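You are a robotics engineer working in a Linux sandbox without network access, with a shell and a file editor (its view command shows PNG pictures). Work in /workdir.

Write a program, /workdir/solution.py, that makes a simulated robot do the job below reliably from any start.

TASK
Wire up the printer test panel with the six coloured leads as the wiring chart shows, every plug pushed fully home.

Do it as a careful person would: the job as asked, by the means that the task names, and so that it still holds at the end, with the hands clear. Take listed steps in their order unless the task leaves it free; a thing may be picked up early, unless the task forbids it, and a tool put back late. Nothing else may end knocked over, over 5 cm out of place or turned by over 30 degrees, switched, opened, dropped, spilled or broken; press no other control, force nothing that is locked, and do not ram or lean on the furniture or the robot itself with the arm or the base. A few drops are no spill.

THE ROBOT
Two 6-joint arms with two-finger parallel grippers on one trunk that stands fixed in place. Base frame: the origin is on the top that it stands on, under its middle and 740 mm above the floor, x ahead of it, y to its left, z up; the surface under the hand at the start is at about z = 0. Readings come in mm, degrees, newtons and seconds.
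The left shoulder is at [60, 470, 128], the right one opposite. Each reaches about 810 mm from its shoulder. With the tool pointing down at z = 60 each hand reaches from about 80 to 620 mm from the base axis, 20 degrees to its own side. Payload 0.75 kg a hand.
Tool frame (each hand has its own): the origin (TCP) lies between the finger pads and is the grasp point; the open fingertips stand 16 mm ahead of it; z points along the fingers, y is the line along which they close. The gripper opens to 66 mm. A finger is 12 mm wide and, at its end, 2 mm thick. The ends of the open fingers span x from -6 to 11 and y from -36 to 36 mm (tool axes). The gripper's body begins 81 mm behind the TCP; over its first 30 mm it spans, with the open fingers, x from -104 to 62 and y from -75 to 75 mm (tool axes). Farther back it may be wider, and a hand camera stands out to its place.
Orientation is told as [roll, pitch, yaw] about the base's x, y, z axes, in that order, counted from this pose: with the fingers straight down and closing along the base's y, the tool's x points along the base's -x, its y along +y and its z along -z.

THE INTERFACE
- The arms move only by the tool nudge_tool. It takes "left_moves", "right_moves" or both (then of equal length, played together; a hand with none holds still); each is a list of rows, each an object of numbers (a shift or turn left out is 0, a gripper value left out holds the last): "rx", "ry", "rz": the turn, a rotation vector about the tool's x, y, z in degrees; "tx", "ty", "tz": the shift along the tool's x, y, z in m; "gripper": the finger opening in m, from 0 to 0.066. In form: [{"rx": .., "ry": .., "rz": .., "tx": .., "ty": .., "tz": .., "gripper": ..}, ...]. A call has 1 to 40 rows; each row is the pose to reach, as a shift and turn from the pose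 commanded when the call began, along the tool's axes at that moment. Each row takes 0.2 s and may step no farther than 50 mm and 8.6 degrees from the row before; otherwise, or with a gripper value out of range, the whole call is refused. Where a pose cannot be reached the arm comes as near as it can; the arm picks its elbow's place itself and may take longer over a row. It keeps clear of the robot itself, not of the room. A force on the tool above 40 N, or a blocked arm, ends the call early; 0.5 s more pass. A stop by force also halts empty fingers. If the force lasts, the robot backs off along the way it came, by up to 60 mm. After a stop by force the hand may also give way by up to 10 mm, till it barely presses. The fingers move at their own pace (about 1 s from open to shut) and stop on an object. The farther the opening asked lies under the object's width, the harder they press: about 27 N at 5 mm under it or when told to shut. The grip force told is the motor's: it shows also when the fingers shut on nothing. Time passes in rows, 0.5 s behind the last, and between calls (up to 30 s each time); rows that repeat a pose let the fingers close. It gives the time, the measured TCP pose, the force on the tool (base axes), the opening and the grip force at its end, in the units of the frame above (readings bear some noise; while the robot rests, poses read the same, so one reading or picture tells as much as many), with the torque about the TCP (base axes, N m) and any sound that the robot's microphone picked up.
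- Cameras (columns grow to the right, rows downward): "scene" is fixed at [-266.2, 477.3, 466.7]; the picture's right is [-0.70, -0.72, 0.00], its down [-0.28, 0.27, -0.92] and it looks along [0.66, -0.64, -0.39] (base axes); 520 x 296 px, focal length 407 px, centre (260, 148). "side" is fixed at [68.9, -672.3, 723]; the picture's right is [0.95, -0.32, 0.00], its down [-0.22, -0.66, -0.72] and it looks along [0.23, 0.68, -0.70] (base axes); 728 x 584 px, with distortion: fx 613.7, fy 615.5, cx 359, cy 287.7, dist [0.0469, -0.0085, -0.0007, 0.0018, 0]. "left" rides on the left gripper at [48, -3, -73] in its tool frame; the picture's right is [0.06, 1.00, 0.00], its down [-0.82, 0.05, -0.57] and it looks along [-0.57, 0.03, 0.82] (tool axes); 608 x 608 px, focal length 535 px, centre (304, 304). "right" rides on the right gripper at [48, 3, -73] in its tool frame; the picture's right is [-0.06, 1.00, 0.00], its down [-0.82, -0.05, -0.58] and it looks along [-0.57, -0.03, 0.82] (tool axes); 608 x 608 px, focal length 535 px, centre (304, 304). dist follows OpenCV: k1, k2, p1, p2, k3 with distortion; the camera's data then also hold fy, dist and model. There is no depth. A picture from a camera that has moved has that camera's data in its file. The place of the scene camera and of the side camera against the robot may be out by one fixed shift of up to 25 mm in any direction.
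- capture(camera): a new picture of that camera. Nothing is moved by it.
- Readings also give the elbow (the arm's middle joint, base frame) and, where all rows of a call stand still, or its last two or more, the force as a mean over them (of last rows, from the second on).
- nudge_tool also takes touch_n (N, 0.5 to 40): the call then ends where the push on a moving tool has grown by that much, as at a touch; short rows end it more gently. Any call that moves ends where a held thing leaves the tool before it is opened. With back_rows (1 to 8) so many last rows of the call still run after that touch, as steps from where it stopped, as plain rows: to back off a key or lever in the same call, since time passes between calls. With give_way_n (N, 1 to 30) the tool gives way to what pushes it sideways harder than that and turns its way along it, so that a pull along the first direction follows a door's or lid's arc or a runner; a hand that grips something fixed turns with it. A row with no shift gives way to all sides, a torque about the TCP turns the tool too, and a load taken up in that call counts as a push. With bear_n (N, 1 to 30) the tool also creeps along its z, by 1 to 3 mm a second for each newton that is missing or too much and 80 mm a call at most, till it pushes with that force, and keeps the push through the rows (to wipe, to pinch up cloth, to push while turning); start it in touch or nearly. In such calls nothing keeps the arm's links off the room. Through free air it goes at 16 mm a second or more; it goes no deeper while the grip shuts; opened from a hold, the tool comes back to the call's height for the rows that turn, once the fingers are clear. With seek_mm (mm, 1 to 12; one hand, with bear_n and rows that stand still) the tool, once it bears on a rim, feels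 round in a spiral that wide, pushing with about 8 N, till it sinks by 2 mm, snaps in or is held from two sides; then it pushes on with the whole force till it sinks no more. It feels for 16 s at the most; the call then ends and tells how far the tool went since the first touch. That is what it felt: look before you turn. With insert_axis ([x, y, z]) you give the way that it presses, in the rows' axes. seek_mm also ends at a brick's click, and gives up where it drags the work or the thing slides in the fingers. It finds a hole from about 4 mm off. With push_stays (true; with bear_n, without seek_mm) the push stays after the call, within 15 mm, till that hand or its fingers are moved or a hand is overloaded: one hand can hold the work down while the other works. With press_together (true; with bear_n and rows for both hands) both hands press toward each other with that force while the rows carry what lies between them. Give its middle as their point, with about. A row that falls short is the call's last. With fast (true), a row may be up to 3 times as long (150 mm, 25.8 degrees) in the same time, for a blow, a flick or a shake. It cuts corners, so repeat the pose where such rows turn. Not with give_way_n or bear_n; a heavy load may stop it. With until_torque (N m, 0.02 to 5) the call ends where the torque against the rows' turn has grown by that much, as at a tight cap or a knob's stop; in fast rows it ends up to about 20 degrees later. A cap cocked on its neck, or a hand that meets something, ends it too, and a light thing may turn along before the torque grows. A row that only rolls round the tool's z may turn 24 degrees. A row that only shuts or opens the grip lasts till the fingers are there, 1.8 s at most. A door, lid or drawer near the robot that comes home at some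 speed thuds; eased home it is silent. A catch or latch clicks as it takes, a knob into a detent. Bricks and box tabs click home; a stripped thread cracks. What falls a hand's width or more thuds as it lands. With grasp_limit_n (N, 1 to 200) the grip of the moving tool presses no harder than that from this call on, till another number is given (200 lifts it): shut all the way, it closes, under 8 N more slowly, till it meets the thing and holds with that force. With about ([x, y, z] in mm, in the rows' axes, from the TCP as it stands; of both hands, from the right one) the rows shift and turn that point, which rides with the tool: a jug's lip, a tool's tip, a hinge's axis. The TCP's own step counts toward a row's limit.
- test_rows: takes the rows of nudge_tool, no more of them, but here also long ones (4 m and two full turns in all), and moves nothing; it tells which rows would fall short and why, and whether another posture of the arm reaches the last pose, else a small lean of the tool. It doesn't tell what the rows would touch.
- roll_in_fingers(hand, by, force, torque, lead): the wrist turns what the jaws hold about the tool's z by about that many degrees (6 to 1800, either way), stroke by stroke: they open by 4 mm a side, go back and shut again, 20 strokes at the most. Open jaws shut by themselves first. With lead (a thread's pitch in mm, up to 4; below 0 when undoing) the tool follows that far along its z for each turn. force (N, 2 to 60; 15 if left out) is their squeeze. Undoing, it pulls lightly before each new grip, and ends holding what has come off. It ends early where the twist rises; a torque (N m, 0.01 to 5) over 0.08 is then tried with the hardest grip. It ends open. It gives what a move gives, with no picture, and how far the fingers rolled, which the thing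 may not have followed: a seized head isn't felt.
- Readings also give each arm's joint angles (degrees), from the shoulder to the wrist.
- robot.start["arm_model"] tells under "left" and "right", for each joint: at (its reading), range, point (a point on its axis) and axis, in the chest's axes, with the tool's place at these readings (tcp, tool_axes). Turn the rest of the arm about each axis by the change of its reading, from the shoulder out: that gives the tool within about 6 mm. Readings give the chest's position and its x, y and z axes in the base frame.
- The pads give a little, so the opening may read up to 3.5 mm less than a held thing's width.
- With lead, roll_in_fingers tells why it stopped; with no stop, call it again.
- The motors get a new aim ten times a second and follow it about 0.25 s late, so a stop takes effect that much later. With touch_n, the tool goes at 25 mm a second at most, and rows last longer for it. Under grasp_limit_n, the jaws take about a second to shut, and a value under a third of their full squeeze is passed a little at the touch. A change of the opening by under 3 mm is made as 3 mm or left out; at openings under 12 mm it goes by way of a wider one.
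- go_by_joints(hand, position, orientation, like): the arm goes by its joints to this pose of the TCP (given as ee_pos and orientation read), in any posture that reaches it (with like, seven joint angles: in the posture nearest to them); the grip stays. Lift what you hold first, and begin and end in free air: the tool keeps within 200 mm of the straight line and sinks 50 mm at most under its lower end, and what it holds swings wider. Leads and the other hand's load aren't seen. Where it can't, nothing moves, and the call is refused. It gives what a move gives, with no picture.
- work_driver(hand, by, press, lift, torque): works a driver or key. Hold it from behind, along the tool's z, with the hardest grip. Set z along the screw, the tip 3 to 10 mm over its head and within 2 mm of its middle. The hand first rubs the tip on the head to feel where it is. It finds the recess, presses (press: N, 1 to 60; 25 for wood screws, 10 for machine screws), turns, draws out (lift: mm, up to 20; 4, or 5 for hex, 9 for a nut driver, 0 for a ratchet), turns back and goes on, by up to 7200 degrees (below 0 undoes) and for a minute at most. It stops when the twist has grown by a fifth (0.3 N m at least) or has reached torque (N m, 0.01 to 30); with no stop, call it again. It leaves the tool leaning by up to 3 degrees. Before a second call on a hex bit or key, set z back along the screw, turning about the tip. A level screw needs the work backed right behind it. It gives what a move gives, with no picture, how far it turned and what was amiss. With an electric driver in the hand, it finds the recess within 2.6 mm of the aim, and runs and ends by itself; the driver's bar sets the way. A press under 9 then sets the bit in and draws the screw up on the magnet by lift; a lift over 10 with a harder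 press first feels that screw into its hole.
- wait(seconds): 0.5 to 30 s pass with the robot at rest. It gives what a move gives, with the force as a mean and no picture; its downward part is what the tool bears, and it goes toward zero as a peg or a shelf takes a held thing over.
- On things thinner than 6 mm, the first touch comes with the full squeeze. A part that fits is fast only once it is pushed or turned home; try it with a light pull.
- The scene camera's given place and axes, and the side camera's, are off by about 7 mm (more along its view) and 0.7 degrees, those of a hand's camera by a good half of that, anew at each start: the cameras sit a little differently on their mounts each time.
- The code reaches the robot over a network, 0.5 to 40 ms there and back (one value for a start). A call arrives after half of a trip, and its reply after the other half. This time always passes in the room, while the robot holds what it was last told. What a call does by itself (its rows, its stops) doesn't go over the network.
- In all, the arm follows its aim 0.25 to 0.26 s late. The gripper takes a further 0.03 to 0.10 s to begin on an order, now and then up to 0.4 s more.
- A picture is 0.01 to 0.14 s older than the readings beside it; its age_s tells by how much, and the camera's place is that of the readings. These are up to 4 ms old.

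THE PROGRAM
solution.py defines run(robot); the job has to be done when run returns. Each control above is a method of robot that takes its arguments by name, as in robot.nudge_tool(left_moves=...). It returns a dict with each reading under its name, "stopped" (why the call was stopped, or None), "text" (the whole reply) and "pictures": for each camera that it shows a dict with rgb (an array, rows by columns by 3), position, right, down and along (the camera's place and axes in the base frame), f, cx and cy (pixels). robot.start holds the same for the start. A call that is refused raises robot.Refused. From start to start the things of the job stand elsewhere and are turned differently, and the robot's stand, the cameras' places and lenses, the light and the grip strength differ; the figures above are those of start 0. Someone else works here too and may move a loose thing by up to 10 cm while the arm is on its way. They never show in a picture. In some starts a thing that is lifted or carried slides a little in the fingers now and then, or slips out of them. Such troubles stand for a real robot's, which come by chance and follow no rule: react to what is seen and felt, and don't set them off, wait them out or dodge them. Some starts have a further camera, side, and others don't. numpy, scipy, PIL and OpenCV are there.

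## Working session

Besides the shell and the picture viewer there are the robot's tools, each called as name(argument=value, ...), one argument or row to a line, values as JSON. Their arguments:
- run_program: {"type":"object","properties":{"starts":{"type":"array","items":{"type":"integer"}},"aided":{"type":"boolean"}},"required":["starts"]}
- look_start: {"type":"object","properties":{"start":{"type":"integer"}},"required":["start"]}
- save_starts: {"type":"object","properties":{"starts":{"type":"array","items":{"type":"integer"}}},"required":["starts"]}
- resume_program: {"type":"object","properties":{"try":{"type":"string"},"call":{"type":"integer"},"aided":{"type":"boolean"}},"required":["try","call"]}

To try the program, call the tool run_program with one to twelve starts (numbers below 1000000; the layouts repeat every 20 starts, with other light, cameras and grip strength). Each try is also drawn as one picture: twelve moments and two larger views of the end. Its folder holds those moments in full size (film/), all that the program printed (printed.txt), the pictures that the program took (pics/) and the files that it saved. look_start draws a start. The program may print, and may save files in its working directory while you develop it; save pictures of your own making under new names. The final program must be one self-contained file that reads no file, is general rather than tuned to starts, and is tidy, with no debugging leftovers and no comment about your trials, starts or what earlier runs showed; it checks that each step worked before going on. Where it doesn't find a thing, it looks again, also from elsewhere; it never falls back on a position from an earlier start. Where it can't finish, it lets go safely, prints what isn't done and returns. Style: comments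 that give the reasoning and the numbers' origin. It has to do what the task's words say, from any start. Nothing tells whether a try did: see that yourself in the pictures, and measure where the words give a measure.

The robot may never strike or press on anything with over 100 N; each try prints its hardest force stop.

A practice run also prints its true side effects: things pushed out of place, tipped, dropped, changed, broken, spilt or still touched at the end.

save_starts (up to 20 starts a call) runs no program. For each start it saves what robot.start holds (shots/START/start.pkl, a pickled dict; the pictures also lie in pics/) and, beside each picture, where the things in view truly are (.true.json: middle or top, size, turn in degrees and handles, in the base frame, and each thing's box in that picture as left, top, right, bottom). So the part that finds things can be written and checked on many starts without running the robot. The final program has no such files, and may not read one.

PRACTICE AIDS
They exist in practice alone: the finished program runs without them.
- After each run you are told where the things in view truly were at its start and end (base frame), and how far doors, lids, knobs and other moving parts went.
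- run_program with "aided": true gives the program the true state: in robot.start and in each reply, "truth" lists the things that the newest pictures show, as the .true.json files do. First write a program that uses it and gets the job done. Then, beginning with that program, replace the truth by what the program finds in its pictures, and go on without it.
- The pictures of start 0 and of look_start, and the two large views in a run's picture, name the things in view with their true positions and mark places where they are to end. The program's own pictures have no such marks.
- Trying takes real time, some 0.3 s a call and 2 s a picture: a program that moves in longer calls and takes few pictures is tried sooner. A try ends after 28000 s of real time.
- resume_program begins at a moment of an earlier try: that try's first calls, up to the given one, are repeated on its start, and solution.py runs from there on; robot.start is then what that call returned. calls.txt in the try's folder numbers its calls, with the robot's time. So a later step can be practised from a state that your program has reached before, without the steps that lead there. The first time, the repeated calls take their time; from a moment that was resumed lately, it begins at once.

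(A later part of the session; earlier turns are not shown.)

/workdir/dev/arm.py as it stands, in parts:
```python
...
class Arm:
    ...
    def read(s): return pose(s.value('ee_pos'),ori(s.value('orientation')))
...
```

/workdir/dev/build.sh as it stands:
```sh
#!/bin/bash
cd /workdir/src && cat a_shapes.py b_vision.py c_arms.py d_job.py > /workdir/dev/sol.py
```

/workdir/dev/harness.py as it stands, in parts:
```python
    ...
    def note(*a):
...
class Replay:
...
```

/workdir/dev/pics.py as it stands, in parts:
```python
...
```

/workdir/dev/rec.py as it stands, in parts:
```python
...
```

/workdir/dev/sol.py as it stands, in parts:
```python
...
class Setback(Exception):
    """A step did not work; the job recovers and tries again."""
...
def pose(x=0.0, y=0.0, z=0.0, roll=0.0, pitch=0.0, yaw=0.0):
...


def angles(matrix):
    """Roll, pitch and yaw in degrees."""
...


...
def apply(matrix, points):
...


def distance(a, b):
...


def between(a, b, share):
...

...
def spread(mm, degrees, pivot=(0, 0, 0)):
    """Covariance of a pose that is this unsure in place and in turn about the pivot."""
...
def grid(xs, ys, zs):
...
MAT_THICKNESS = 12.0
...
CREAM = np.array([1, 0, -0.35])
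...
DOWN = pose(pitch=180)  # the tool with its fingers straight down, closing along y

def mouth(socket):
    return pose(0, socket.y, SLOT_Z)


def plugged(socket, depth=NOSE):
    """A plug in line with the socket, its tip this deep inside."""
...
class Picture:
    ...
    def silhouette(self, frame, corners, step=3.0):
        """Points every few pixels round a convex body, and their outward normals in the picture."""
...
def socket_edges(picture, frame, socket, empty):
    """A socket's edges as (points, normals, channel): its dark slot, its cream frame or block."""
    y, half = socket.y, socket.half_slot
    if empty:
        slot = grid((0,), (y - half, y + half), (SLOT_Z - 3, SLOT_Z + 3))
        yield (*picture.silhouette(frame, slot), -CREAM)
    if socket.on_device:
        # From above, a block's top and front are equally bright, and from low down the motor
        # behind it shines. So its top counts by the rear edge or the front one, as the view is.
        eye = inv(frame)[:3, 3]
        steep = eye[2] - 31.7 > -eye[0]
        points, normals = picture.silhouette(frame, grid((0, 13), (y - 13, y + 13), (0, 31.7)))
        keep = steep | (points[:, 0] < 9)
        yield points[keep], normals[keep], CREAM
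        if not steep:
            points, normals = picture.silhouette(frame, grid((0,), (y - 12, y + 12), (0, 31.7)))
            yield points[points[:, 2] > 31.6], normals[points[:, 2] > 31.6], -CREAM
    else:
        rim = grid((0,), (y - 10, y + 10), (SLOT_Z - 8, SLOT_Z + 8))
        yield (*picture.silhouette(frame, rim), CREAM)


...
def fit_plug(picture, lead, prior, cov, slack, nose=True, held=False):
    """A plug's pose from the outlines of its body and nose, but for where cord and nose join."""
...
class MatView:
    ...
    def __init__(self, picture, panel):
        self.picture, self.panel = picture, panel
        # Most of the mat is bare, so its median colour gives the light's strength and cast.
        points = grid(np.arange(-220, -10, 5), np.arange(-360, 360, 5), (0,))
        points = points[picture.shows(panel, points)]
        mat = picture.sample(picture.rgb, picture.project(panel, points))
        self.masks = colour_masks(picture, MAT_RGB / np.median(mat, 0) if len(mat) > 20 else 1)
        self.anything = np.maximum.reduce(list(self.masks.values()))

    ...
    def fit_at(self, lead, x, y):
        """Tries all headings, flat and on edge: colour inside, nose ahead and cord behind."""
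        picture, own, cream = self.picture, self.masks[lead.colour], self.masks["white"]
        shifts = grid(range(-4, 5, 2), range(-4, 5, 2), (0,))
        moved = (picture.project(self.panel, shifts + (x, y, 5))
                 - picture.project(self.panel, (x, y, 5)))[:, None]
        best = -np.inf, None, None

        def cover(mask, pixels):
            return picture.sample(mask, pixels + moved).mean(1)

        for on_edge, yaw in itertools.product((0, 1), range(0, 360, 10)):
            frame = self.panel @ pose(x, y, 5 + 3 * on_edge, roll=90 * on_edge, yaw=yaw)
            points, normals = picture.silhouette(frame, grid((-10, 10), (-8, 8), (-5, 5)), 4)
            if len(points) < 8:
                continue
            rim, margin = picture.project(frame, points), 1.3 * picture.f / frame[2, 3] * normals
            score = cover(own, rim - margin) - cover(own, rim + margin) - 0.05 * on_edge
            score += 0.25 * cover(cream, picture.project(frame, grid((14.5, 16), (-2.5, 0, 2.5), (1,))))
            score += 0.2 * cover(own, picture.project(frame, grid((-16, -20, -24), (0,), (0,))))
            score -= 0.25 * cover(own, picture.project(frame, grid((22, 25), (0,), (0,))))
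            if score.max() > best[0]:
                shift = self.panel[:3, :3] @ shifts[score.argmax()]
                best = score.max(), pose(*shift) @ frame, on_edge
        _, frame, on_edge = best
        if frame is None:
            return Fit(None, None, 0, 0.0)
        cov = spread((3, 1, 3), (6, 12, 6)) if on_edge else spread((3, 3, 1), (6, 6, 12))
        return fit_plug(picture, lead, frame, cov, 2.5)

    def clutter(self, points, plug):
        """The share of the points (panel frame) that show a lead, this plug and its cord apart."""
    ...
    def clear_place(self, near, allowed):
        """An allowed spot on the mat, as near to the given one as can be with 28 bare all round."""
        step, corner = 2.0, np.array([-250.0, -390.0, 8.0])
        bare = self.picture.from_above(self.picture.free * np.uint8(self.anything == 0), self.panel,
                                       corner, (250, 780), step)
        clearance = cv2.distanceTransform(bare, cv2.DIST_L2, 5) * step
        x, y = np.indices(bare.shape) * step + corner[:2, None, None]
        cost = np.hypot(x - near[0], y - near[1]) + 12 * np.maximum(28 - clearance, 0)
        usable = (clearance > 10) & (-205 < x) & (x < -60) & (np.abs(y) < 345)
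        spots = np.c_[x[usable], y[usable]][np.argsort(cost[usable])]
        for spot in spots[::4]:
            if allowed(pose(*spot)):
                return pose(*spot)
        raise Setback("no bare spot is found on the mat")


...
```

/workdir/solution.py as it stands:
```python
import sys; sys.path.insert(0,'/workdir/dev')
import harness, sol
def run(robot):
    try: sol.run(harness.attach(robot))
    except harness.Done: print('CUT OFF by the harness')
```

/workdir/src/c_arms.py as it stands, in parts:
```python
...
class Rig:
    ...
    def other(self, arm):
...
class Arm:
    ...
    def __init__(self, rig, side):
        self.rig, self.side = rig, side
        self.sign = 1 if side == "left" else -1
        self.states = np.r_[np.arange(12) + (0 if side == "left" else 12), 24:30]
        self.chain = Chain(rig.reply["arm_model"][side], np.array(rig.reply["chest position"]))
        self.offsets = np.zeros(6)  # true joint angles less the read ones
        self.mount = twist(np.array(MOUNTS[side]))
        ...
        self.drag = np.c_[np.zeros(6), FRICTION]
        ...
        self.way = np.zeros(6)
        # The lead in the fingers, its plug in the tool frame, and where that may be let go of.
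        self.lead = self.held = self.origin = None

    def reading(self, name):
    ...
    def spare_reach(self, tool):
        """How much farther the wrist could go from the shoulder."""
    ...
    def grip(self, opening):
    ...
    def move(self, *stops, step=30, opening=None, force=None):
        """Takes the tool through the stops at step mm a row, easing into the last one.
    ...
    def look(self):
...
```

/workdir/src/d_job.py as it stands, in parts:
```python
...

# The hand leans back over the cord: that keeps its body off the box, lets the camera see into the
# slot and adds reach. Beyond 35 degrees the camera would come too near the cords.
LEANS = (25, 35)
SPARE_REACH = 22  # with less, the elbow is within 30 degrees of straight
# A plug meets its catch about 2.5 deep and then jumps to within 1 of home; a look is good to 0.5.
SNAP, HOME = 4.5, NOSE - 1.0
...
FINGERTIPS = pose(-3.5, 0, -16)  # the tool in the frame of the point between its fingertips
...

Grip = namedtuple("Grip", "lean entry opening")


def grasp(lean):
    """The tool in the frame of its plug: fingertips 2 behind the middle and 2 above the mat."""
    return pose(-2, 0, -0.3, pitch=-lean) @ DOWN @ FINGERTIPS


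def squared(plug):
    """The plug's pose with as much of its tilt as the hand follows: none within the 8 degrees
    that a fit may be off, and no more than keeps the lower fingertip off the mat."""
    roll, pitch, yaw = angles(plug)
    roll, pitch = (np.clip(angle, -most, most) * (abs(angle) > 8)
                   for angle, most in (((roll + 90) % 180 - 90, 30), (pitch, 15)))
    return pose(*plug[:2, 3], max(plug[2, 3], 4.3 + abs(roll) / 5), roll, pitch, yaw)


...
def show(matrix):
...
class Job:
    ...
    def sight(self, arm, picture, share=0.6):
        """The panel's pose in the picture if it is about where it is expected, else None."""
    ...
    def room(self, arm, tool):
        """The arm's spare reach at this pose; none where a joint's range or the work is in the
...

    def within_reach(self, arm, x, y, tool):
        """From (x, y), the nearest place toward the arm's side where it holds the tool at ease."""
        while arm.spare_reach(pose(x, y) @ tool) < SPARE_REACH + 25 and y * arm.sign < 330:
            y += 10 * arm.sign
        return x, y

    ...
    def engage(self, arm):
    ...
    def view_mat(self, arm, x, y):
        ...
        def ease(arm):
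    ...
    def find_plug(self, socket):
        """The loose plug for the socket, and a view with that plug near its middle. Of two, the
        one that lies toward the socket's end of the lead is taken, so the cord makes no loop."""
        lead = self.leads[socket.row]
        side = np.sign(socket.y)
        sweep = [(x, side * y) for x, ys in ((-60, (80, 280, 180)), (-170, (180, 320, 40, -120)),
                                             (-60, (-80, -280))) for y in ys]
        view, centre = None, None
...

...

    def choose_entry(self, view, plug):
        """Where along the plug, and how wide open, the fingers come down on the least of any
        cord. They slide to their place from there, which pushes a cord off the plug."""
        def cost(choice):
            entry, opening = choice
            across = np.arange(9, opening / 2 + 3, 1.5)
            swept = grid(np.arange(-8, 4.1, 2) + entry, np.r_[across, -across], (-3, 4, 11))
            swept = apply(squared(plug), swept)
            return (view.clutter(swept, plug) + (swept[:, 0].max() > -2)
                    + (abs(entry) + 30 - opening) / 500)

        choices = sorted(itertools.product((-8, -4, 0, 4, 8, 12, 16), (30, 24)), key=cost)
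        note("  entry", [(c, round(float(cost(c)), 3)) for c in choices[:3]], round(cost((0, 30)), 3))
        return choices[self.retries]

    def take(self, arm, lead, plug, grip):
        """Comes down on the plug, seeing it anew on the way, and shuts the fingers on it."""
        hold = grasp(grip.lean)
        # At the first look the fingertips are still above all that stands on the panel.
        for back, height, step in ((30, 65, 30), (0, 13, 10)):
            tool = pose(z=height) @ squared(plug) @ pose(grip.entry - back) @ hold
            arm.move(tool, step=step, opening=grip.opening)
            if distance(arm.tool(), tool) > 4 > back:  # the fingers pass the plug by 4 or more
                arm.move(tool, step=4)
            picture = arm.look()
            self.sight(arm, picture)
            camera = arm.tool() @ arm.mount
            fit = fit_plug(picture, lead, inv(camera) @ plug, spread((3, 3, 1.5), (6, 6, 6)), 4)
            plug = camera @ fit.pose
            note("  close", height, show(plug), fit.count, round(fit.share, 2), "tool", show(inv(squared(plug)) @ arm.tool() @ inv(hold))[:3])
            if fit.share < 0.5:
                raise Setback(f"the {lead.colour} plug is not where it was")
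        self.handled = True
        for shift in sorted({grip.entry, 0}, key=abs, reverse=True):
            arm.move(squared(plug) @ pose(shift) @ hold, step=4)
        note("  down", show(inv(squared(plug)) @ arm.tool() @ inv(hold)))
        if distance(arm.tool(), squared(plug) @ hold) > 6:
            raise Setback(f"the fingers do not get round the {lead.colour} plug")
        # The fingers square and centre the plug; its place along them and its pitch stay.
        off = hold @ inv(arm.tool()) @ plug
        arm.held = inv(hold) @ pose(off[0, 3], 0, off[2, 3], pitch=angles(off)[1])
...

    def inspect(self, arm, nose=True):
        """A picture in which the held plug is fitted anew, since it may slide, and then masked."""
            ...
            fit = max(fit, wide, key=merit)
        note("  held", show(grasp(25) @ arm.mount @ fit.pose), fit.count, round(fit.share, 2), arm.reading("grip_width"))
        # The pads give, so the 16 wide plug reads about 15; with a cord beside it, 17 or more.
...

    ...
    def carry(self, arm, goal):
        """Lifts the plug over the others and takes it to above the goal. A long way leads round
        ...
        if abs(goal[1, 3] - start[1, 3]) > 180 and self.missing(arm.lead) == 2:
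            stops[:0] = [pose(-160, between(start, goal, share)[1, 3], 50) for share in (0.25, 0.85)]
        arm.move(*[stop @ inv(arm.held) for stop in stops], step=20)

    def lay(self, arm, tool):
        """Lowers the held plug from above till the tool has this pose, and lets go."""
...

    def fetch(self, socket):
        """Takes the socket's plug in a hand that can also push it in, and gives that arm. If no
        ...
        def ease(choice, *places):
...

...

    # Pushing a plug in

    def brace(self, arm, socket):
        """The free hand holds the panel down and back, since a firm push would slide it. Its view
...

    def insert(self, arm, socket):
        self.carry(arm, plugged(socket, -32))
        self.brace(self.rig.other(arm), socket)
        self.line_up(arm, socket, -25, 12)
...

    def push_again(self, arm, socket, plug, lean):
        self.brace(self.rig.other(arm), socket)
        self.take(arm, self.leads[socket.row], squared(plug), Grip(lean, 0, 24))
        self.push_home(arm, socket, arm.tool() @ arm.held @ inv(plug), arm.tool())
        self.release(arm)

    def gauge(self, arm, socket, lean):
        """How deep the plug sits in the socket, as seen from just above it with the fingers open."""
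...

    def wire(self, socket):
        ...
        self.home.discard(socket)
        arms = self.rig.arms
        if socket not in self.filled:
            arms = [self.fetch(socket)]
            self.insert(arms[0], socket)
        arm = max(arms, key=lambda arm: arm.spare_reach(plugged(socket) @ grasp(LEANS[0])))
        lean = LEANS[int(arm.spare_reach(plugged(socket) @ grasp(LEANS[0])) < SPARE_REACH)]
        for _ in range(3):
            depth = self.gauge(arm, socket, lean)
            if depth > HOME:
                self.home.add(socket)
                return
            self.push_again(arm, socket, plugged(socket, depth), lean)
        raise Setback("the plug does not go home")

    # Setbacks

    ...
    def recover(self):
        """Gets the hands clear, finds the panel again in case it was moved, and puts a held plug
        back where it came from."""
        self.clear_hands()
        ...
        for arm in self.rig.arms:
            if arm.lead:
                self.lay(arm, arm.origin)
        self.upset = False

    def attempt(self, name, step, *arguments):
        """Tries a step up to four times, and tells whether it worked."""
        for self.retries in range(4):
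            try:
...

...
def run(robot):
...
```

View /workdir/tmp/a.png

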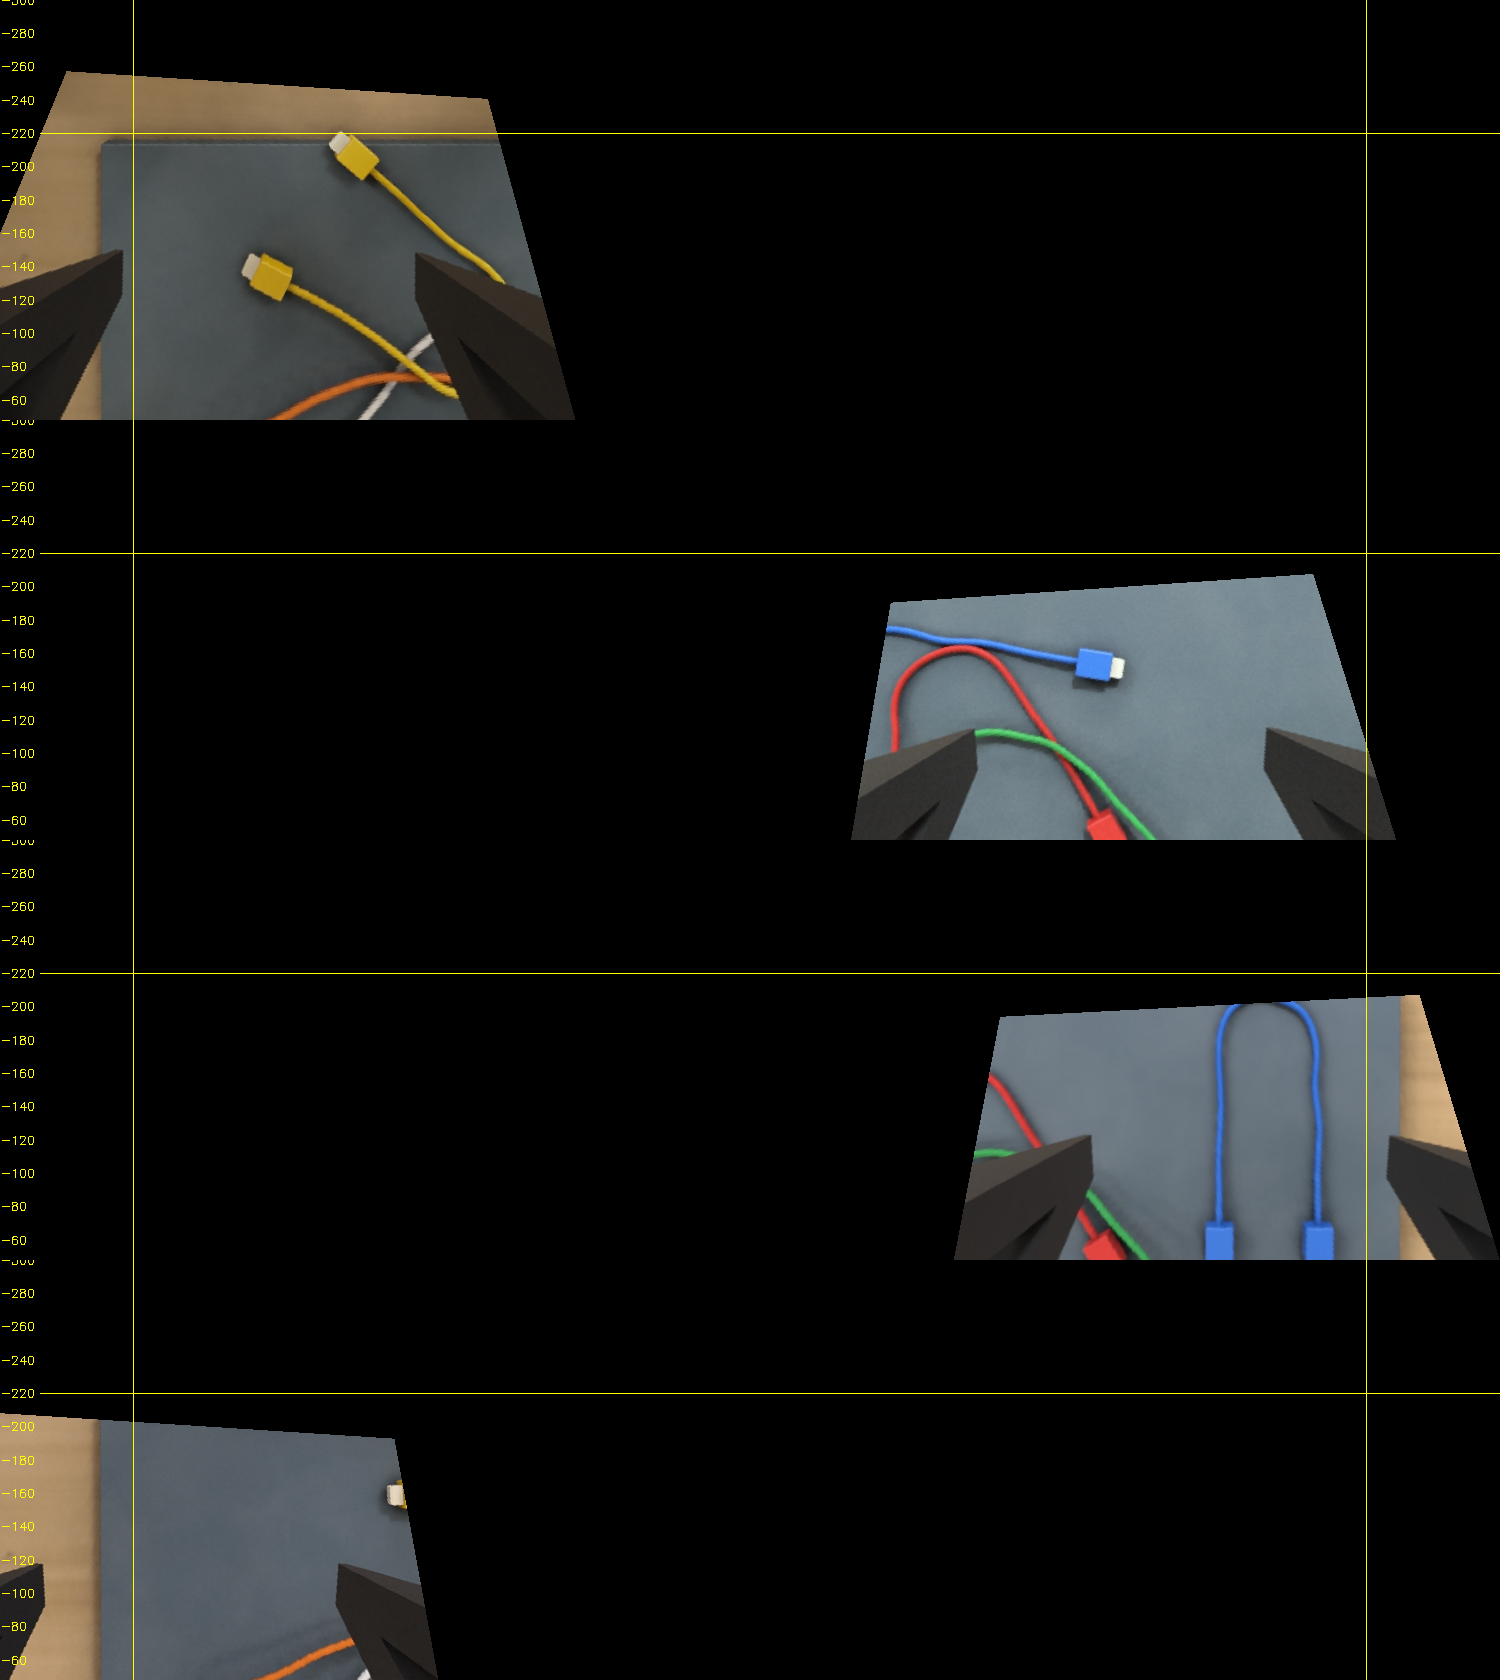

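```bash
cd /workdir/src && cp -r ../src ../tmp/src_v2 && python3 - <<'E'
def sub(text, old, new):
    assert text.count(old)==1, (text.count(old), old)
    return text.replace(old,new)
a=open('a_shapes.py').read()
a=sub(a,'''def mouth(socket):
''','''def ground(x, y):
    """The height that a plug rests on. The mat ends 213 before the sockets and 390 to each side."""
    return -MAT_THICKNESS * np.clip(max(-213 - x, abs(y) - 390) / 10, 0, 1)


def mouth(socket):
''')
open('a_shapes.py','w').write(a)

b=open('b_vision.py').read()
i=b.index("    if socket.on_device:\n        # From above"); j=b.index("    else:\n        rim")
b=b[:i]+'''    if socket.on_device:
        yield (*picture.silhouette(frame, grid((0, 13), (y - 13, y + 13), (0, 31.7))), CREAM)
'''+b[j:]
b=sub(b,'''        picture, own, cream = self.picture, self.masks[lead.colour], self.masks["white"]
''','''        picture, own, cream = self.picture, self.masks[lead.colour], self.masks["white"]
        eye, level = inv(self.panel)[:3, 3], ground(x, y)
        x, y = (x, y) + (eye[:2] - (x, y)) * level / eye[2]  # along the line of sight
''')
b=sub(b,"pose(x, y, 5 + 3 * on_edge,","pose(x, y, level + 5 + 3 * on_edge,")
b=sub(b,"(-205 < x)","(-195 < x)")
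b=sub(b,"np.arange(-220, -10, 5)","np.arange(-210, -10, 5)")
open('b_vision.py','w').write(b)

c=open('c_arms.py').read()
c=sub(c,'''        # The lead in the fingers, its plug in the tool frame, and where that may be let go of.
        self.lead = self.held = self.origin = None
''','''        # The lead in the fingers, its plug in the tool frame, where that may be let go of, and
        # the socket that it is on its way into.
        self.lead = self.held = self.origin = self.bound_for = None
''')
open('c_arms.py','w').write(c)

d=open('d_job.py').read()
d=sub(d,'''# The hand leans back over the cord: that keeps its body off the box, lets the camera see into the
# slot and adds reach. Beyond 35 degrees the camera would come too near the cords.
LEANS = (25, 35)
SPARE''','SPARE')
d=sub(d,'''Grip = namedtuple("Grip", "lean entry opening")


def grasp(lean):
    """The tool in the frame of its plug: fingertips 2 behind the middle and 2 above the mat."""
    return pose(-2, 0, -0.3, pitch=-lean) @ DOWN @ FINGERTIPS


def squared(plug):
    """The plug's pose with as much of its tilt as the hand follows: none within the 8 degrees
    that a fit may be off, and no more than keeps the lower fingertip off the mat."""
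    roll, pitch, yaw = angles(plug)
    roll, pitch = (np.clip(angle, -most, most) * (abs(angle) > 8)
                   for angle, most in (((roll + 90) % 180 - 90, 30), (pitch, 15)))
    return pose(*plug[:2, 3], max(plug[2, 3], 4.3 + abs(roll) / 5), roll, pitch, yaw)
''','''# A hold is the tool in the frame of its plug: fingertips 2 behind the middle and 2 above the mat.
# The hand leans back over the cord, which keeps its body off the box, lets the camera see into the
# slot and adds reach. Beyond 35 degrees the camera would come too near the cords. Just to move a
# plug the hand may also stand upright or, where the wrist cannot turn so far, face the other way.
HOLDS = [pose(-2, 0, -0.3, pitch=-lean, yaw=yaw) @ DOWN @ FINGERTIPS
         for lean, yaw in ((25, 0), (35, 0), (10, 0), (0, 0), (10, 180), (-10, 180))]
PUSHING_HOLDS = HOLDS[:2]

Hand = namedtuple("Hand", "arm hold")
Entry = namedtuple("Entry", "shift opening")


def on_edge(plug):
    """Tilted by more than atan(16 / 10), a plug rests on its narrow side."""
    return abs(plug[2, 1]) > np.sin(np.arctan(1.6))


def squared(plug):
    """The plug's pose with as much of its tilt as the hand follows: none within the 8 degrees
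    that a fit may be off, and no more than keeps the lower fingertip off the mat."""
    roll, pitch, yaw = angles(plug)
    roll = 0 if on_edge(plug) else (roll + 90) % 180 - 90
    roll, pitch = (np.clip(angle, -most, most) * (abs(angle) > 8)
                   for angle, most in ((roll, 30), (pitch, 15)))
    x, y, z = plug[:3, 3]
    return pose(x, y, max(z, ground(x, y) + 4.3 + abs(roll) / 5), roll, pitch, yaw)
''')
d=sub(d,'''    def within_reach(self, arm, x, y, tool):
        """From (x, y), the nearest place toward the arm's side where it holds the tool at ease."""
        while arm.spare_reach(pose(x, y) @ tool) < SPARE_REACH + 25 and y * arm.sign < 330:
''','''    def ease(self, hand, *plugs):
        """The least room that the hand has with the plug at these poses, and lifted over them."""
        return min(self.room(hand.arm, pose(z=z) @ plug @ hand.hold) for plug in plugs for z in (0, 45))

    def choose_hand(self, holds, *plugs):
        """The first of the holds that serves for all these poses, with its better arm, or None."""
        for hold in holds:
            hand = max((Hand(arm, hold) for arm in self.rig.arms), key=lambda h: self.ease(h, *plugs))
            note("  ease", hand.arm.side, show(hold @ inv(DOWN))[4:], round(self.ease(hand, *plugs)))
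            if self.ease(hand, *plugs) > SPARE_REACH:
                return hand
        return None

    def within_reach(self, arm, x, y, tool, spare=SPARE_REACH + 25):
        """From (x, y), the nearest place toward the arm's side where it holds the tool at ease."""
        while arm.spare_reach(pose(x, y) @ tool) < spare and y * arm.sign < 330:
''')
i=d.index("    def choose_entry"); j=d.index("    def inspect")
d=d[:i]+'''    def choose_entry(self, view, plug):
        """Where along the plug, and how wide open, the fingers come down on the least of any
        cord. They slide to their place from there, which pushes a cord off the plug."""
        def cost(entry):
            across = np.arange(9, entry.opening / 2 + 3, 1.5)
            swept = grid(np.arange(-8, 4.1, 2) + entry.shift, np.r_[across, -across], (-3, 4, 11))
            swept = apply(squared(plug), swept)
            return (view.clutter(swept, plug) + (swept[:, 0].max() > -2)
                    + (abs(entry.shift) + 30 - entry.opening) / 500)

        entries = sorted((Entry(shift, opening) for shift in range(-8, 17, 4) for opening in (30, 24)),
                         key=cost)
        note("  entry", [(tuple(c), round(float(cost(c)), 3)) for c in entries[:3]], round(cost(Entry(0, 30)), 3))
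        return entries[self.retries]

    def approach(self, hand, lead, plug, entry):
        """Brings the open fingers to just over the plug, and gives its pose as seen from there."""
        arm = hand.arm
        # At the first look the fingertips are still above all that stands on the panel.
        for back, height, step in ((30, 65, 30), (0, 13, 10)):
            along = entry.shift + back * np.sign(hand.hold[0, 0])
            tool = pose(z=height) @ squared(plug) @ pose(along) @ hand.hold
            arm.move(tool, step=step, opening=entry.opening)
            if not back and distance(arm.tool(), tool) > 4:  # the fingers pass the plug by 4 or more
                arm.move(tool, step=4)
            picture = arm.look()
            self.sight(arm, picture)
            camera = arm.tool() @ arm.mount
            fit = fit_plug(picture, lead, inv(camera) @ plug, spread((3, 3, 2), (6, 6, 6)), 4)
            plug = camera @ fit.pose
            note("  close", height, show(plug), fit.count, round(fit.share, 2), "tool", show(inv(squared(plug)) @ arm.tool() @ inv(hand.hold))[:3])
            if fit.share < 0.5:
                raise Setback(f"the {lead.colour} plug is not where it was")
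        self.handled = True
        return plug

    def take(self, hand, lead, plug, entry):
        arm, hold = hand
        plug = self.approach(hand, lead, plug, entry)
        for shift in sorted({entry.shift, 0}, key=abs, reverse=True):
            arm.move(squared(plug) @ pose(shift) @ hold, step=4)
        note("  down", show(inv(squared(plug)) @ arm.tool() @ inv(hold)))
        if distance(arm.tool(), squared(plug) @ hold) > 6:
            raise Setback(f"the fingers do not get round the {lead.colour} plug")
        # The fingers square and centre the plug; its place along them and its pitch stay.
        off = hold @ inv(arm.tool()) @ plug
        arm.held = inv(hold) @ pose(off[0, 3], 0, off[2, 3], pitch=angles(off)[1])
        arm.lead, arm.origin, arm.bound_for = lead, arm.tool(), None
        arm.grip(0)
        self.inspect(arm)

    def topple(self, hand, lead, plug, side):
        """Pushes over a plug that stands on edge, with a finger pad against its top 5."""
        plug = squared(self.approach(hand, lead, plug, Entry(0, 30)))
        hand.arm.move(plug @ pose(z=5) @ hand.hold, step=4)
        hand.arm.move(plug @ pose(0, 26 * side, 8) @ hand.hold, step=3)
        hand.arm.move(plug @ pose(0, 26 * side, 50) @ hand.hold, step=12)
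        self.loose[lead].append(plug)
        note("TOPPLE", show(plug))

'''+d[j:]
d=sub(d,'show(grasp(25) @ arm.mount @ fit.pose)','show(HOLDS[0] @ arm.mount @ fit.pose)')
d=sub(d,'''            stops[:0] = [pose(-160, between(start, goal, share)[1, 3], 50) for share in (0.25, 0.85)]
''','''            stops[:0] = [pose(-160, between(start, goal, share)[1, 3], 50, yaw=angles(goal)[2])
                         for share in (0.25, 0.85)]
''')
i=d.index("    def fetch"); j=d.index("    # Pushing a plug in")
d=d[:i]+'''    def ferry(self, hand, socket, plug, entry):
        """Lays the plug out straight, at a bare place where the socket's hand can take it."""
        arm, pusher = hand.arm, self.choose_hand(PUSHING_HOLDS, plugged(socket))
        if not pusher:
            raise Setback("the socket is out of reach")
        # A hand that faces the other way stops 30 degrees short, to turn back the way it came.
        heading = pose(z=5, yaw=30 * np.sign(angles(plug)[2]) * (hand.hold[0, 0] > 0))
        near = self.within_reach(arm, -150, socket.y, pose(z=45) @ heading @ hand.hold)
        place = self.view_mat(arm, *near).clear_place(near, lambda place: min(
            self.ease(either, place @ heading) for either in (hand, pusher)) > SPARE_REACH + 10) @ heading
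        note("FERRY", show(place))
        self.take(hand, self.leads[socket.row], plug, entry)
        self.carry(arm, place)
        self.inspect(arm)
        self.lay(arm, place @ inv(arm.held))

    def fetch(self, socket):
        """Takes the socket's plug in a hand that can also push it in, and gives that arm. A plug
        that stands on edge, or that no such hand reaches, is first put right."""
        lead = self.leads[socket.row]
        for side in (1, -1, 1, -1):
            view, plug = self.find_plug(socket)
            entry = self.choose_entry(view, plug)
            pusher = self.choose_hand(PUSHING_HOLDS, squared(plug), plugged(socket))
            hand = pusher or self.choose_hand(HOLDS, squared(plug))
            if not hand:
                break
            self.engage(hand.arm)
            if on_edge(plug):
                self.topple(hand, lead, plug, side)
            elif pusher:
                self.take(hand, lead, plug, entry)
                return hand.arm
            else:
                self.ferry(hand, socket, plug, entry)
        raise Setback(f"the {lead.colour} plug cannot be brought to its socket")

'''+d[j:]
d=sub(d,'''        self.carry(arm, plugged(socket, -32))
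''','''        self.carry(arm, plugged(socket, -32))
''')
d=sub(d,'''    def insert(self, arm, socket):
''','''    def insert(self, arm, socket):
        arm.bound_for = socket
''')
d=sub(d,'''    def push_again(self, arm, socket, plug, lean):
        self.brace(self.rig.other(arm), socket)
        self.take(arm, self.leads[socket.row], squared(plug), Grip(lean, 0, 24))
''','''    def push_again(self, hand, socket, plug):
        arm = hand.arm
        self.brace(self.rig.other(arm), socket)
        self.take(hand, self.leads[socket.row], plug, Entry(0, 24))
''')
d=sub(d,'''    def gauge(self, arm, socket, lean):''','''    def gauge(self, hand, socket):''')
d=sub(d,'''        lead = self.leads[socket.row]
        self.engage(arm)
        arm.move(pose(-15, 0, 50) @ plugged(socket) @ grasp(lean), opening=66)
''','''        arm, lead = hand.arm, self.leads[socket.row]
        self.engage(arm)
        arm.move(pose(-15, 0, 50) @ plugged(socket) @ hand.hold, opening=66)
''')
i=d.index("        arms = self.rig.arms\n        if socket not in self.filled"); j=d.index("    # Setbacks")
d=d[:i]+'''        arms = self.rig.arms
        if socket not in self.filled:
            arms = [arm for arm in arms if arm.lead] or [self.fetch(socket)]
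            self.insert(arms[0], socket)
        arm = max(arms, key=lambda arm: arm.spare_reach(plugged(socket) @ HOLDS[0]))
        hand = Hand(arm, HOLDS[int(arm.spare_reach(plugged(socket) @ HOLDS[0]) < SPARE_REACH)])
        for _ in range(3):
            depth = self.gauge(hand, socket)
            if depth > HOME:
                self.home.add(socket)
                return
            self.push_again(hand, socket, plugged(socket, depth))
        raise Setback("the plug does not go home")

'''+d[j:]
d=sub(d,'''        """Gets the hands clear, finds the panel again in case it was moved, and puts a held plug
        back where it came from."""''','''        """Gets the hands clear and finds the panel again, in case it was moved. A plug on its way
        into a socket stays in the hand every other time; else it is put back, for a fresh grip."""''')
d=sub(d,'''            if arm.lead:
                self.lay(arm, arm.origin)
        self.upset = False
''','''            if arm.lead and not (self.retries % 2 and arm.bound_for and self.ease(
                    Hand(arm, inv(arm.held)), plugged(arm.bound_for)) > SPARE_REACH / 2):
                nearer = self.within_reach(arm, 0, 0, arm.origin, SPARE_REACH / 2)
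                self.lay(arm, pose(*nearer) @ arm.origin)
        self.upset = False
''')
d=sub(d,'''"""Tries a step up to four times, and tells whether it worked."""
        for self.retries in range(4):''','''"""Tries a step up to five times, and tells whether it worked."""
        for self.retries in range(5):''')
open('d_job.py','w').write(d)
E
bash ../dev/build.sh; cd ../dev; python3 -m pyflakes sol.py 2>/dev/null; grep -n "grasp(\|LEANS\|Grip" sol.py; cat > /tmp/t6.py <<'E'
import sys; sys.path.insert(0,'/workdir/dev')
import harness, sol
rp=harness.Replay('014_start0'); sol.note=lambda *a: print(rp.n,*a) if str(a[0]) in('SEATED','FERRY','SETBACK') else None
try: sol.run(rp)
except harness.Done: print('done',rp.n)
E
python3 /tmp/t6.py
```

```text
Chart: X red, Y green, Z blue, E yellow, FAN white, STOP orange
72 SEATED control box Y 7.3 80 1.0 96.0
118 SEATED device Y 7.7 81 1.0 148.0
168 SEATED control box X 7.3 81 1.0 122.0
172 FERRY [-150.   28.    5.    0.    0.    0.]
control box Z: the left hand does not get where it should
189 SETBACK control box Z the left hand does not get where it should
DIVERGED at 190 nudge_tool go_by_joints
done 190
```

```bash
cd /workdir/dev; awk '$1>=168 && $1<=194' ../runs/014_start0/log.txt | cut -c1-150; sed -i "s/if str(a\[0\]) in('SEATED','FERRY','SETBACK')/if 168<=rp.n<=194/" /tmp/t6.py; python3 /tmp/t6.py | cut -c1-150
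```

```text
168   sight left 213 0.95 surprise 1.0
168 SEATED control box X 7.3 81 1.0 122.0
170   sight left 196 0.98 surprise 0.8
170 PLUG control box Z blue [-62.1 281.2   5.3   0.9  -2.4   0.4] 2
170   entry [((0, 30), 0.0), ((-4, 30), 0.008), ((4, 30), 0.008)] 0.0
170   ease left 25 -3
170   ease left 35 15
170   ease left 25 243
170   ease right 25 106
172   sight left 284 1.0 surprise 1.3
172 FERRY [-150.   26.    5.    0.    0.    0.]
174   sight left 62 1.0 surprise 0.6
174   close 65 [-61.5 280.8   5.1   0.2  -0.4  -0.1] 83 1.0 tool [-31.3   0.2  67.3]
176   sight left 26 1.0 surprise 1.2
176   close 13 [-60.7 281.    4.8   0.4   0.5   0.2] 123 1.0 tool [ 0.6  1.  11.9]
177   down [-0.4 -0.8 -0.6  0.1  0.1  0. ]
179   held [-0.1 -0.2  0.1 -0.2  0.5  0. ] 123 1.0 14.9
181   held [-0.1 -0.2  0.1 -0.3  0.6  0.1] 122 1.0 14.9
183   held [ 0.  -0.1  0.1 -0.2  0.6  0.1] 122 0.99 14.9
191   sight right 250 1.0 surprise 0.5
191 PLUG control box Z blue [-145.7   28.     4.9    2.6    1.2  -14.6] 2
191   entry [((0, 30), 0.0), ((-4, 30), 0.008), ((4, 30), 0.008)] 0.0
191   ease right 25 106
193   sight right 180 1.0 surprise 0.5
193   close 65 [-145.7   27.8    4.8   -0.     1.6  -15.2] 86 1.0 tool [-29.7  -1.9  62.5]
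Chart: X red, Y green, Z blue, E yellow, FAN white, STOP orange
168   sight left 242 0.95 surprise 0.9
168 SEATED control box X 7.3 81 1.0 122.0
170   sight left 196 0.98 surprise 0.8
170 PLUG control box Z blue [-62.1 281.2   5.3   0.8  -2.4   0.3] 2
170   entry [((0, 30), 0.0), ((-4, 30), 0.008), ((4, 30), 0.008)] 0.0
170   ease left [-25.   0.] -3
170   ease left [-35.   0.] 15
170   ease left [-25.   0.] 243
170   ease right [-25.   0.] 106
172   sight left 300 1.0 surprise 1.3
172 FERRY [-150.   28.    5.    0.    0.    0.]
174   sight left 116 0.99 surprise 0.8
174   close 65 [-61.5 280.8   5.    0.2  -0.5  -0.1] 83 1.0 tool [-31.5   0.3  67.2]
176   sight left 87 0.98 surprise 1.5
176   close 13 [-61.  280.9   4.6   0.4   0.4   0.2] 123 1.0 tool [ 0.5  1.  11.8]
177   down [-0.5 -0.8 -0.6  0.1  0.1  0. ]
179   held [ 0.  -0.2  0.2 -0.3  0.4  0. ] 123 1.0 14.9
181   held [ 0.1 -0.2  0.2 -0.3  0.5  0.1] 122 1.0 14.9
183   held [ 0.1 -0.2  0.1 -0.2  0.5  0.1] 122 0.99 14.9
control box Z: the left hand does not get where it should
189 SETBACK control box Z the left hand does not get where it should
DIVERGED at 190 nudge_tool go_by_joints
done 190
```

```bash
rm -rf /workdir/runs/01[0-2]_*
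```

```text
(no output)
```

run_program(
  starts=[5,7,11,16],
)

```text
start 5: the program ran to its end; ended at 635 s after 566 calls; force stops 0; side effects: none; picture: runs/015_start5/film.png
truly, at the start (base frame, mm): red lead middle [266.0, 200.0, 15.0]; red lead plug middle [350.0, 231.0, 17.0], turned -88.0 degrees; red lead plug middle [352.0, 173.0, 17.0], turned -88.0 degrees; green lead middle [270.0, 75.0, 15.0]; green lead plug middle [354.0, 107.0, 17.0], turned -88.0 degrees; green lead plug middle [355.0, 49.0, 17.0], turned -88.0 degrees; blue lead middle [262.0, 323.0, 15.0]; blue lead plug middle [346.0, 354.0, 17.0], turned -88.0 degrees; blue lead plug middle [348.0, 296.0, 17.0], turned -88.0 degrees; yellow lead middle [281.0, -297.0, 15.0]; yellow lead plug middle [365.0, -265.0, 17.0], turned -88.0 degrees; yellow lead plug middle [367.0, -323.0, 17.0], turned -88.0 degrees; white lead middle [274.0, -49.0, 15.0]; white lead plug middle [357.0, -17.0, 17.0], turned -88.0 degrees; white lead plug middle [359.0, -75.0, 17.0], turned -88.0 degrees; orange lead middle [278.0, -173.0, 15.0]
truly, at the end (base frame, mm): red lead middle [346.0, 226.0, 25.0]; red lead plug middle [397.0, 352.0, 32.0], turned -86.0 degrees; red lead plug middle [404.0, 103.0, 32.0], turned -93.0 degrees; green lead middle [333.0, 168.0, 22.0]; green lead plug middle [399.0, 272.0, 32.0], turned -86.0 degrees; green lead plug middle [406.0, 69.0, 32.0], turned -91.0 degrees; blue lead middle [326.0, 112.0, 23.0]; blue lead plug middle [402.0, 192.0, 32.0], turned -87.0 degrees; yellow lead middle [333.0, -81.0, 23.0]; yellow lead plug middle [408.0, 0.0, 32.0], turned -88.0 degrees; yellow lead plug middle [413.0, -158.0, 32.0], turned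 -88.0 degrees; white lead middle [343.0, -137.0, 22.0]; white lead plug middle [409.0, -34.0, 32.0], turned -87.0 degrees; white lead plug middle [415.0, -237.0, 32.0], turned -89.0 degrees; orange lead middle [361.0, -194.0, 26.0]; orange lead plug middle [410.0, -68.0, 32.0], turned -88.0 degrees
Chart: X red, Y green, Z blue, E yellow, FAN white, STOP orange
All twelve plugs are home.

start 7: the program ran to its end; ended at 653 s after 574 calls; force stops 0; side effects: none; picture: runs/015_start7/film.png
truly, at the start (base frame, mm): red lead middle [226.0, 192.0, 15.0]; red lead plug middle [308.0, 228.0, 17.0], turned -85.0 degrees; red lead plug middle [314.0, 171.0, 17.0], turned -85.0 degrees; green lead middle [238.0, 68.0, 15.0]; green lead plug middle [320.0, 105.0, 17.0], turned -85.0 degrees; green lead plug middle [325.0, 47.0, 17.0], turned -85.0 degrees; blue lead middle [215.0, 315.0, 15.0]; blue lead plug middle [297.0, 352.0, 17.0], turned -85.0 degrees; blue lead plug middle [302.0, 294.0, 17.0], turned -85.0 degrees; yellow lead middle [273.0, -302.0, 15.0]; yellow lead plug middle [355.0, -265.0, 17.0], turned -85.0 degrees; yellow lead plug middle [360.0, -323.0, 17.0], turned -85.0 degrees; white lead middle [250.0, -55.0, 15.0]; white lead plug middle [331.0, -18.0, 17.0], turned -85.0 degrees; white lead plug middle [337.0, -76.0, 17.0], turned -85.0 degrees; orange lead middle [262.0, -179.0, 15.0]
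truly, at the end (base frame, mm): red lead middle [305.0, 223.0, 25.0]; red lead plug middle [348.0, 353.0, 32.0], turned -82.0 degrees; red lead plug middle [371.0, 105.0, 32.0], turned -88.0 degrees; green lead middle [296.0, 166.0, 22.0]; green lead plug middle [355.0, 273.0, 32.0], turned -82.0 degrees; green lead plug middle [374.0, 71.0, 32.0], turned -88.0 degrees; blue lead middle [293.0, 108.0, 23.0]; blue lead plug middle [363.0, 194.0, 32.0], turned -83.0 degrees; blue lead plug middle [378.0, 37.0, 32.0], turned -86.0 degrees; yellow lead middle [311.0, -84.0, 23.0]; yellow lead plug middle [396.0, -155.0, 32.0], turned -85.0 degrees; white lead middle [325.0, -139.0, 22.0]; white lead plug middle [384.0, -31.0, 32.0], turned -84.0 degrees; white lead plug middle [403.0, -234.0, 32.0], turned -86.0 degrees; orange lead middle [347.0, -194.0, 26.0]; orange lead plug middle [388.0, -65.0, 32.0], turned -84.0 degrees
Chart: X red, Y green, Z blue, E yellow, FAN white, STOP orange
All twelve plugs are home.

start 11: the program ran to its end; ended at 627 s after 569 calls; force stops 0; side effects: none; picture: runs/015_start11/film.png
truly, at the start (base frame, mm): red lead middle [230.0, 212.0, 15.0]; red lead plug middle [316.0, 237.0, 17.0], turned -92.0 degrees; red lead plug middle [314.0, 179.0, 17.0], turned -92.0 degrees; green lead middle [227.0, 87.0, 15.0]; green lead plug middle [312.0, 114.0, 17.0], turned -92.0 degrees; green lead plug middle [311.0, 56.0, 17.0], turned -92.0 degrees; blue lead middle [234.0, 335.0, 15.0]; blue lead plug middle [320.0, 361.0, 17.0], turned -92.0 degrees; blue lead plug middle [318.0, 303.0, 17.0], turned -92.0 degrees; yellow lead middle [216.0, -285.0, 15.0]; yellow lead plug middle [302.0, -258.0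, 17.0], turned -92.0 degrees; yellow lead plug middle [300.0, -316.0, 17.0], turned -92.0 degrees; white lead middle [223.0, -37.0, 15.0]; white lead plug middle [309.0, -10.0, 17.0], turned -92.0 degrees; white lead plug middle [307.0, -68.0, 17.0], turned -92.0 degrees; orange lead middle [220.0, -161.0, 15.0]
truly, at the end (base frame, mm): red lead middle [313.0, 232.0, 25.0]; red lead plug middle [371.0, 356.0, 32.0], turned -89.0 degrees; red lead plug middle [363.0, 107.0, 32.0], turned -95.0 degrees; green lead middle [296.0, 176.0, 22.0]; green lead plug middle [368.0, 276.0, 32.0], turned -89.0 degrees; green lead plug middle [362.0, 73.0, 32.0], turned -94.0 degrees; blue lead middle [286.0, 120.0, 23.0]; blue lead plug middle [366.0, 196.0, 32.0], turned -90.0 degrees; blue lead plug middle [361.0, 39.0, 32.0], turned -94.0 degrees; yellow lead middle [281.0, -73.0, 23.0]; yellow lead plug middle [361.0, 4.0, 32.0], turned -91.0 degrees; yellow lead plug middle [356.0, -154.0, 32.0], turned -92.0 degrees; white lead middle [288.0, -130.0, 22.0]; white lead plug middle [360.0, -30.0, 32.0], turned -91.0 degrees; white lead plug middle [354.0, -234.0, 32.0], turned -92.0 degrees; orange lead middle [302.0, -187.0, 26.0]
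Chart: X red, Y green, Z blue, E yellow, FAN white, STOP orange
All twelve plugs are home.

start 16: the program ran to its end; ended at 147 s after 90 calls; force stops 0; side effects: none; picture: runs/015_start16/film.png
truly, at the start (base frame, mm): red lead middle [241.0, 155.0, 15.0]; red lead plug middle [327.0, 181.0, 17.0], turned -92.0 degrees; red lead plug middle [325.0, 123.0, 17.0], turned -92.0 degrees; green lead middle [238.0, 30.0, 15.0]; green lead plug middle [323.0, 57.0, 17.0], turned -92.0 degrees; green lead plug middle [322.0, -1.0, 17.0], turned -92.0 degrees; blue lead middle [244.0, 278.0, 15.0]; blue lead plug middle [330.0, 305.0, 17.0], turned -92.0 degrees; blue lead plug middle [328.0, 247.0, 17.0], turned -92.0 degrees; yellow lead middle [228.0, -342.0, 15.0]; yellow lead plug middle [313.0, -315.0, 17.0], turned -92.0 degrees; yellow lead plug middle [311.0, -373.0, 17.0], turned -92.0 degrees; white lead middle [234.0, -94.0, 15.0]; white lead plug middle [320.0, -67.0, 17.0], turned -92.0 degrees; white lead plug middle [318.0, -125.0, 17.0], turned -92.0 degrees; orange lead middle [231.0, -218.0, 15.0]
truly, at the end (base frame, mm): red lead middle [241.0, 155.0, 15.0]; red lead plug middle [327.0, 181.0, 17.0], turned -92.0 degrees; red lead plug middle [325.0, 123.0, 17.0], turned -92.0 degrees; green lead middle [238.0, 30.0, 15.0]; green lead plug middle [323.0, 57.0, 17.0], turned -92.0 degrees; green lead plug middle [322.0, -1.0, 17.0], turned -92.0 degrees; blue lead middle [244.0, 278.0, 15.0]; blue lead plug middle [330.0, 305.0, 17.0], turned -92.0 degrees; blue lead plug middle [328.0, 247.0, 17.0], turned -92.0 degrees; yellow lead middle [228.0, -342.0, 15.0]; yellow lead plug middle [313.0, -315.0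, 17.0], turned -92.0 degrees; yellow lead plug middle [311.0, -373.0, 17.0], turned -92.0 degrees; white lead middle [234.0, -94.0, 15.0]; white lead plug middle [320.0, -67.0, 17.0], turned -92.0 degrees; white lead plug middle [318.0, -125.0, 17.0], turned -92.0 degrees; orange lead middle [231.0, -218.0, 15.0]
chart: the chart cannot be read
chart: the chart cannot be read
chart: the chart cannot be read
chart: the chart cannot be read
chart: the chart cannot be read
Not done: control box X, control box Y, control box Z, control box E, control box FAN, control box STOP, device X, device Y, device Z, device E, device FAN, device STOP
```

```bash
cd /workdir/runs; for r in 015_*; do echo $r $(stat -c %y $r/solution.py | cut -c12-19) $(stat -c %y $r/log.txt | cut -c12-19); grep -E "SETBACK|MOVED|FERRY|TOPPLE" $r/log.txt; grep SEATED $r/log.txt | awk '{printf "%s ", $(NF-3)}'; echo; done
```

```text
015_start11 00:16:08 00:36:00
7.4 7.7 7.2 7.2 7.6 7.7 7.2 7.8 7.3 7.4 7.5 7.7 7.6 7.7 7.6 7.4 7.2 7.3 7.1 7.1 7.0 7.7 7.5 7.5 
015_start16 00:16:09 00:18:21
41 SETBACK chart the chart cannot be read
53 SETBACK chart the chart cannot be read
65 SETBACK chart the chart cannot be read
77 SETBACK chart the chart cannot be read
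89 SETBACK chart the chart cannot be read

015_start5 00:16:08 00:36:24
7.3 7.7 6.6 7.2 7.8 7.7 7.3 7.6 7.4 7.3 7.6 7.6 7.6 7.5 7.6 7.3 7.2 7.2 7.0 6.9 6.7 7.4 7.4 7.5 
015_start7 00:16:09 00:36:41
7.1 7.9 7.4 7.5 7.8 7.7 7.2 7.6 7.4 7.3 7.5 7.7 7.6 7.6 7.6 7.4 7.2 7.3 7.3 7.0 7.1 7.6 7.6 7.5 
```

```bash
cd /workdir/dev; python3 pics.py 015_start16 30-41 4 450
```

```text
[32, 35, 38, 41]
```

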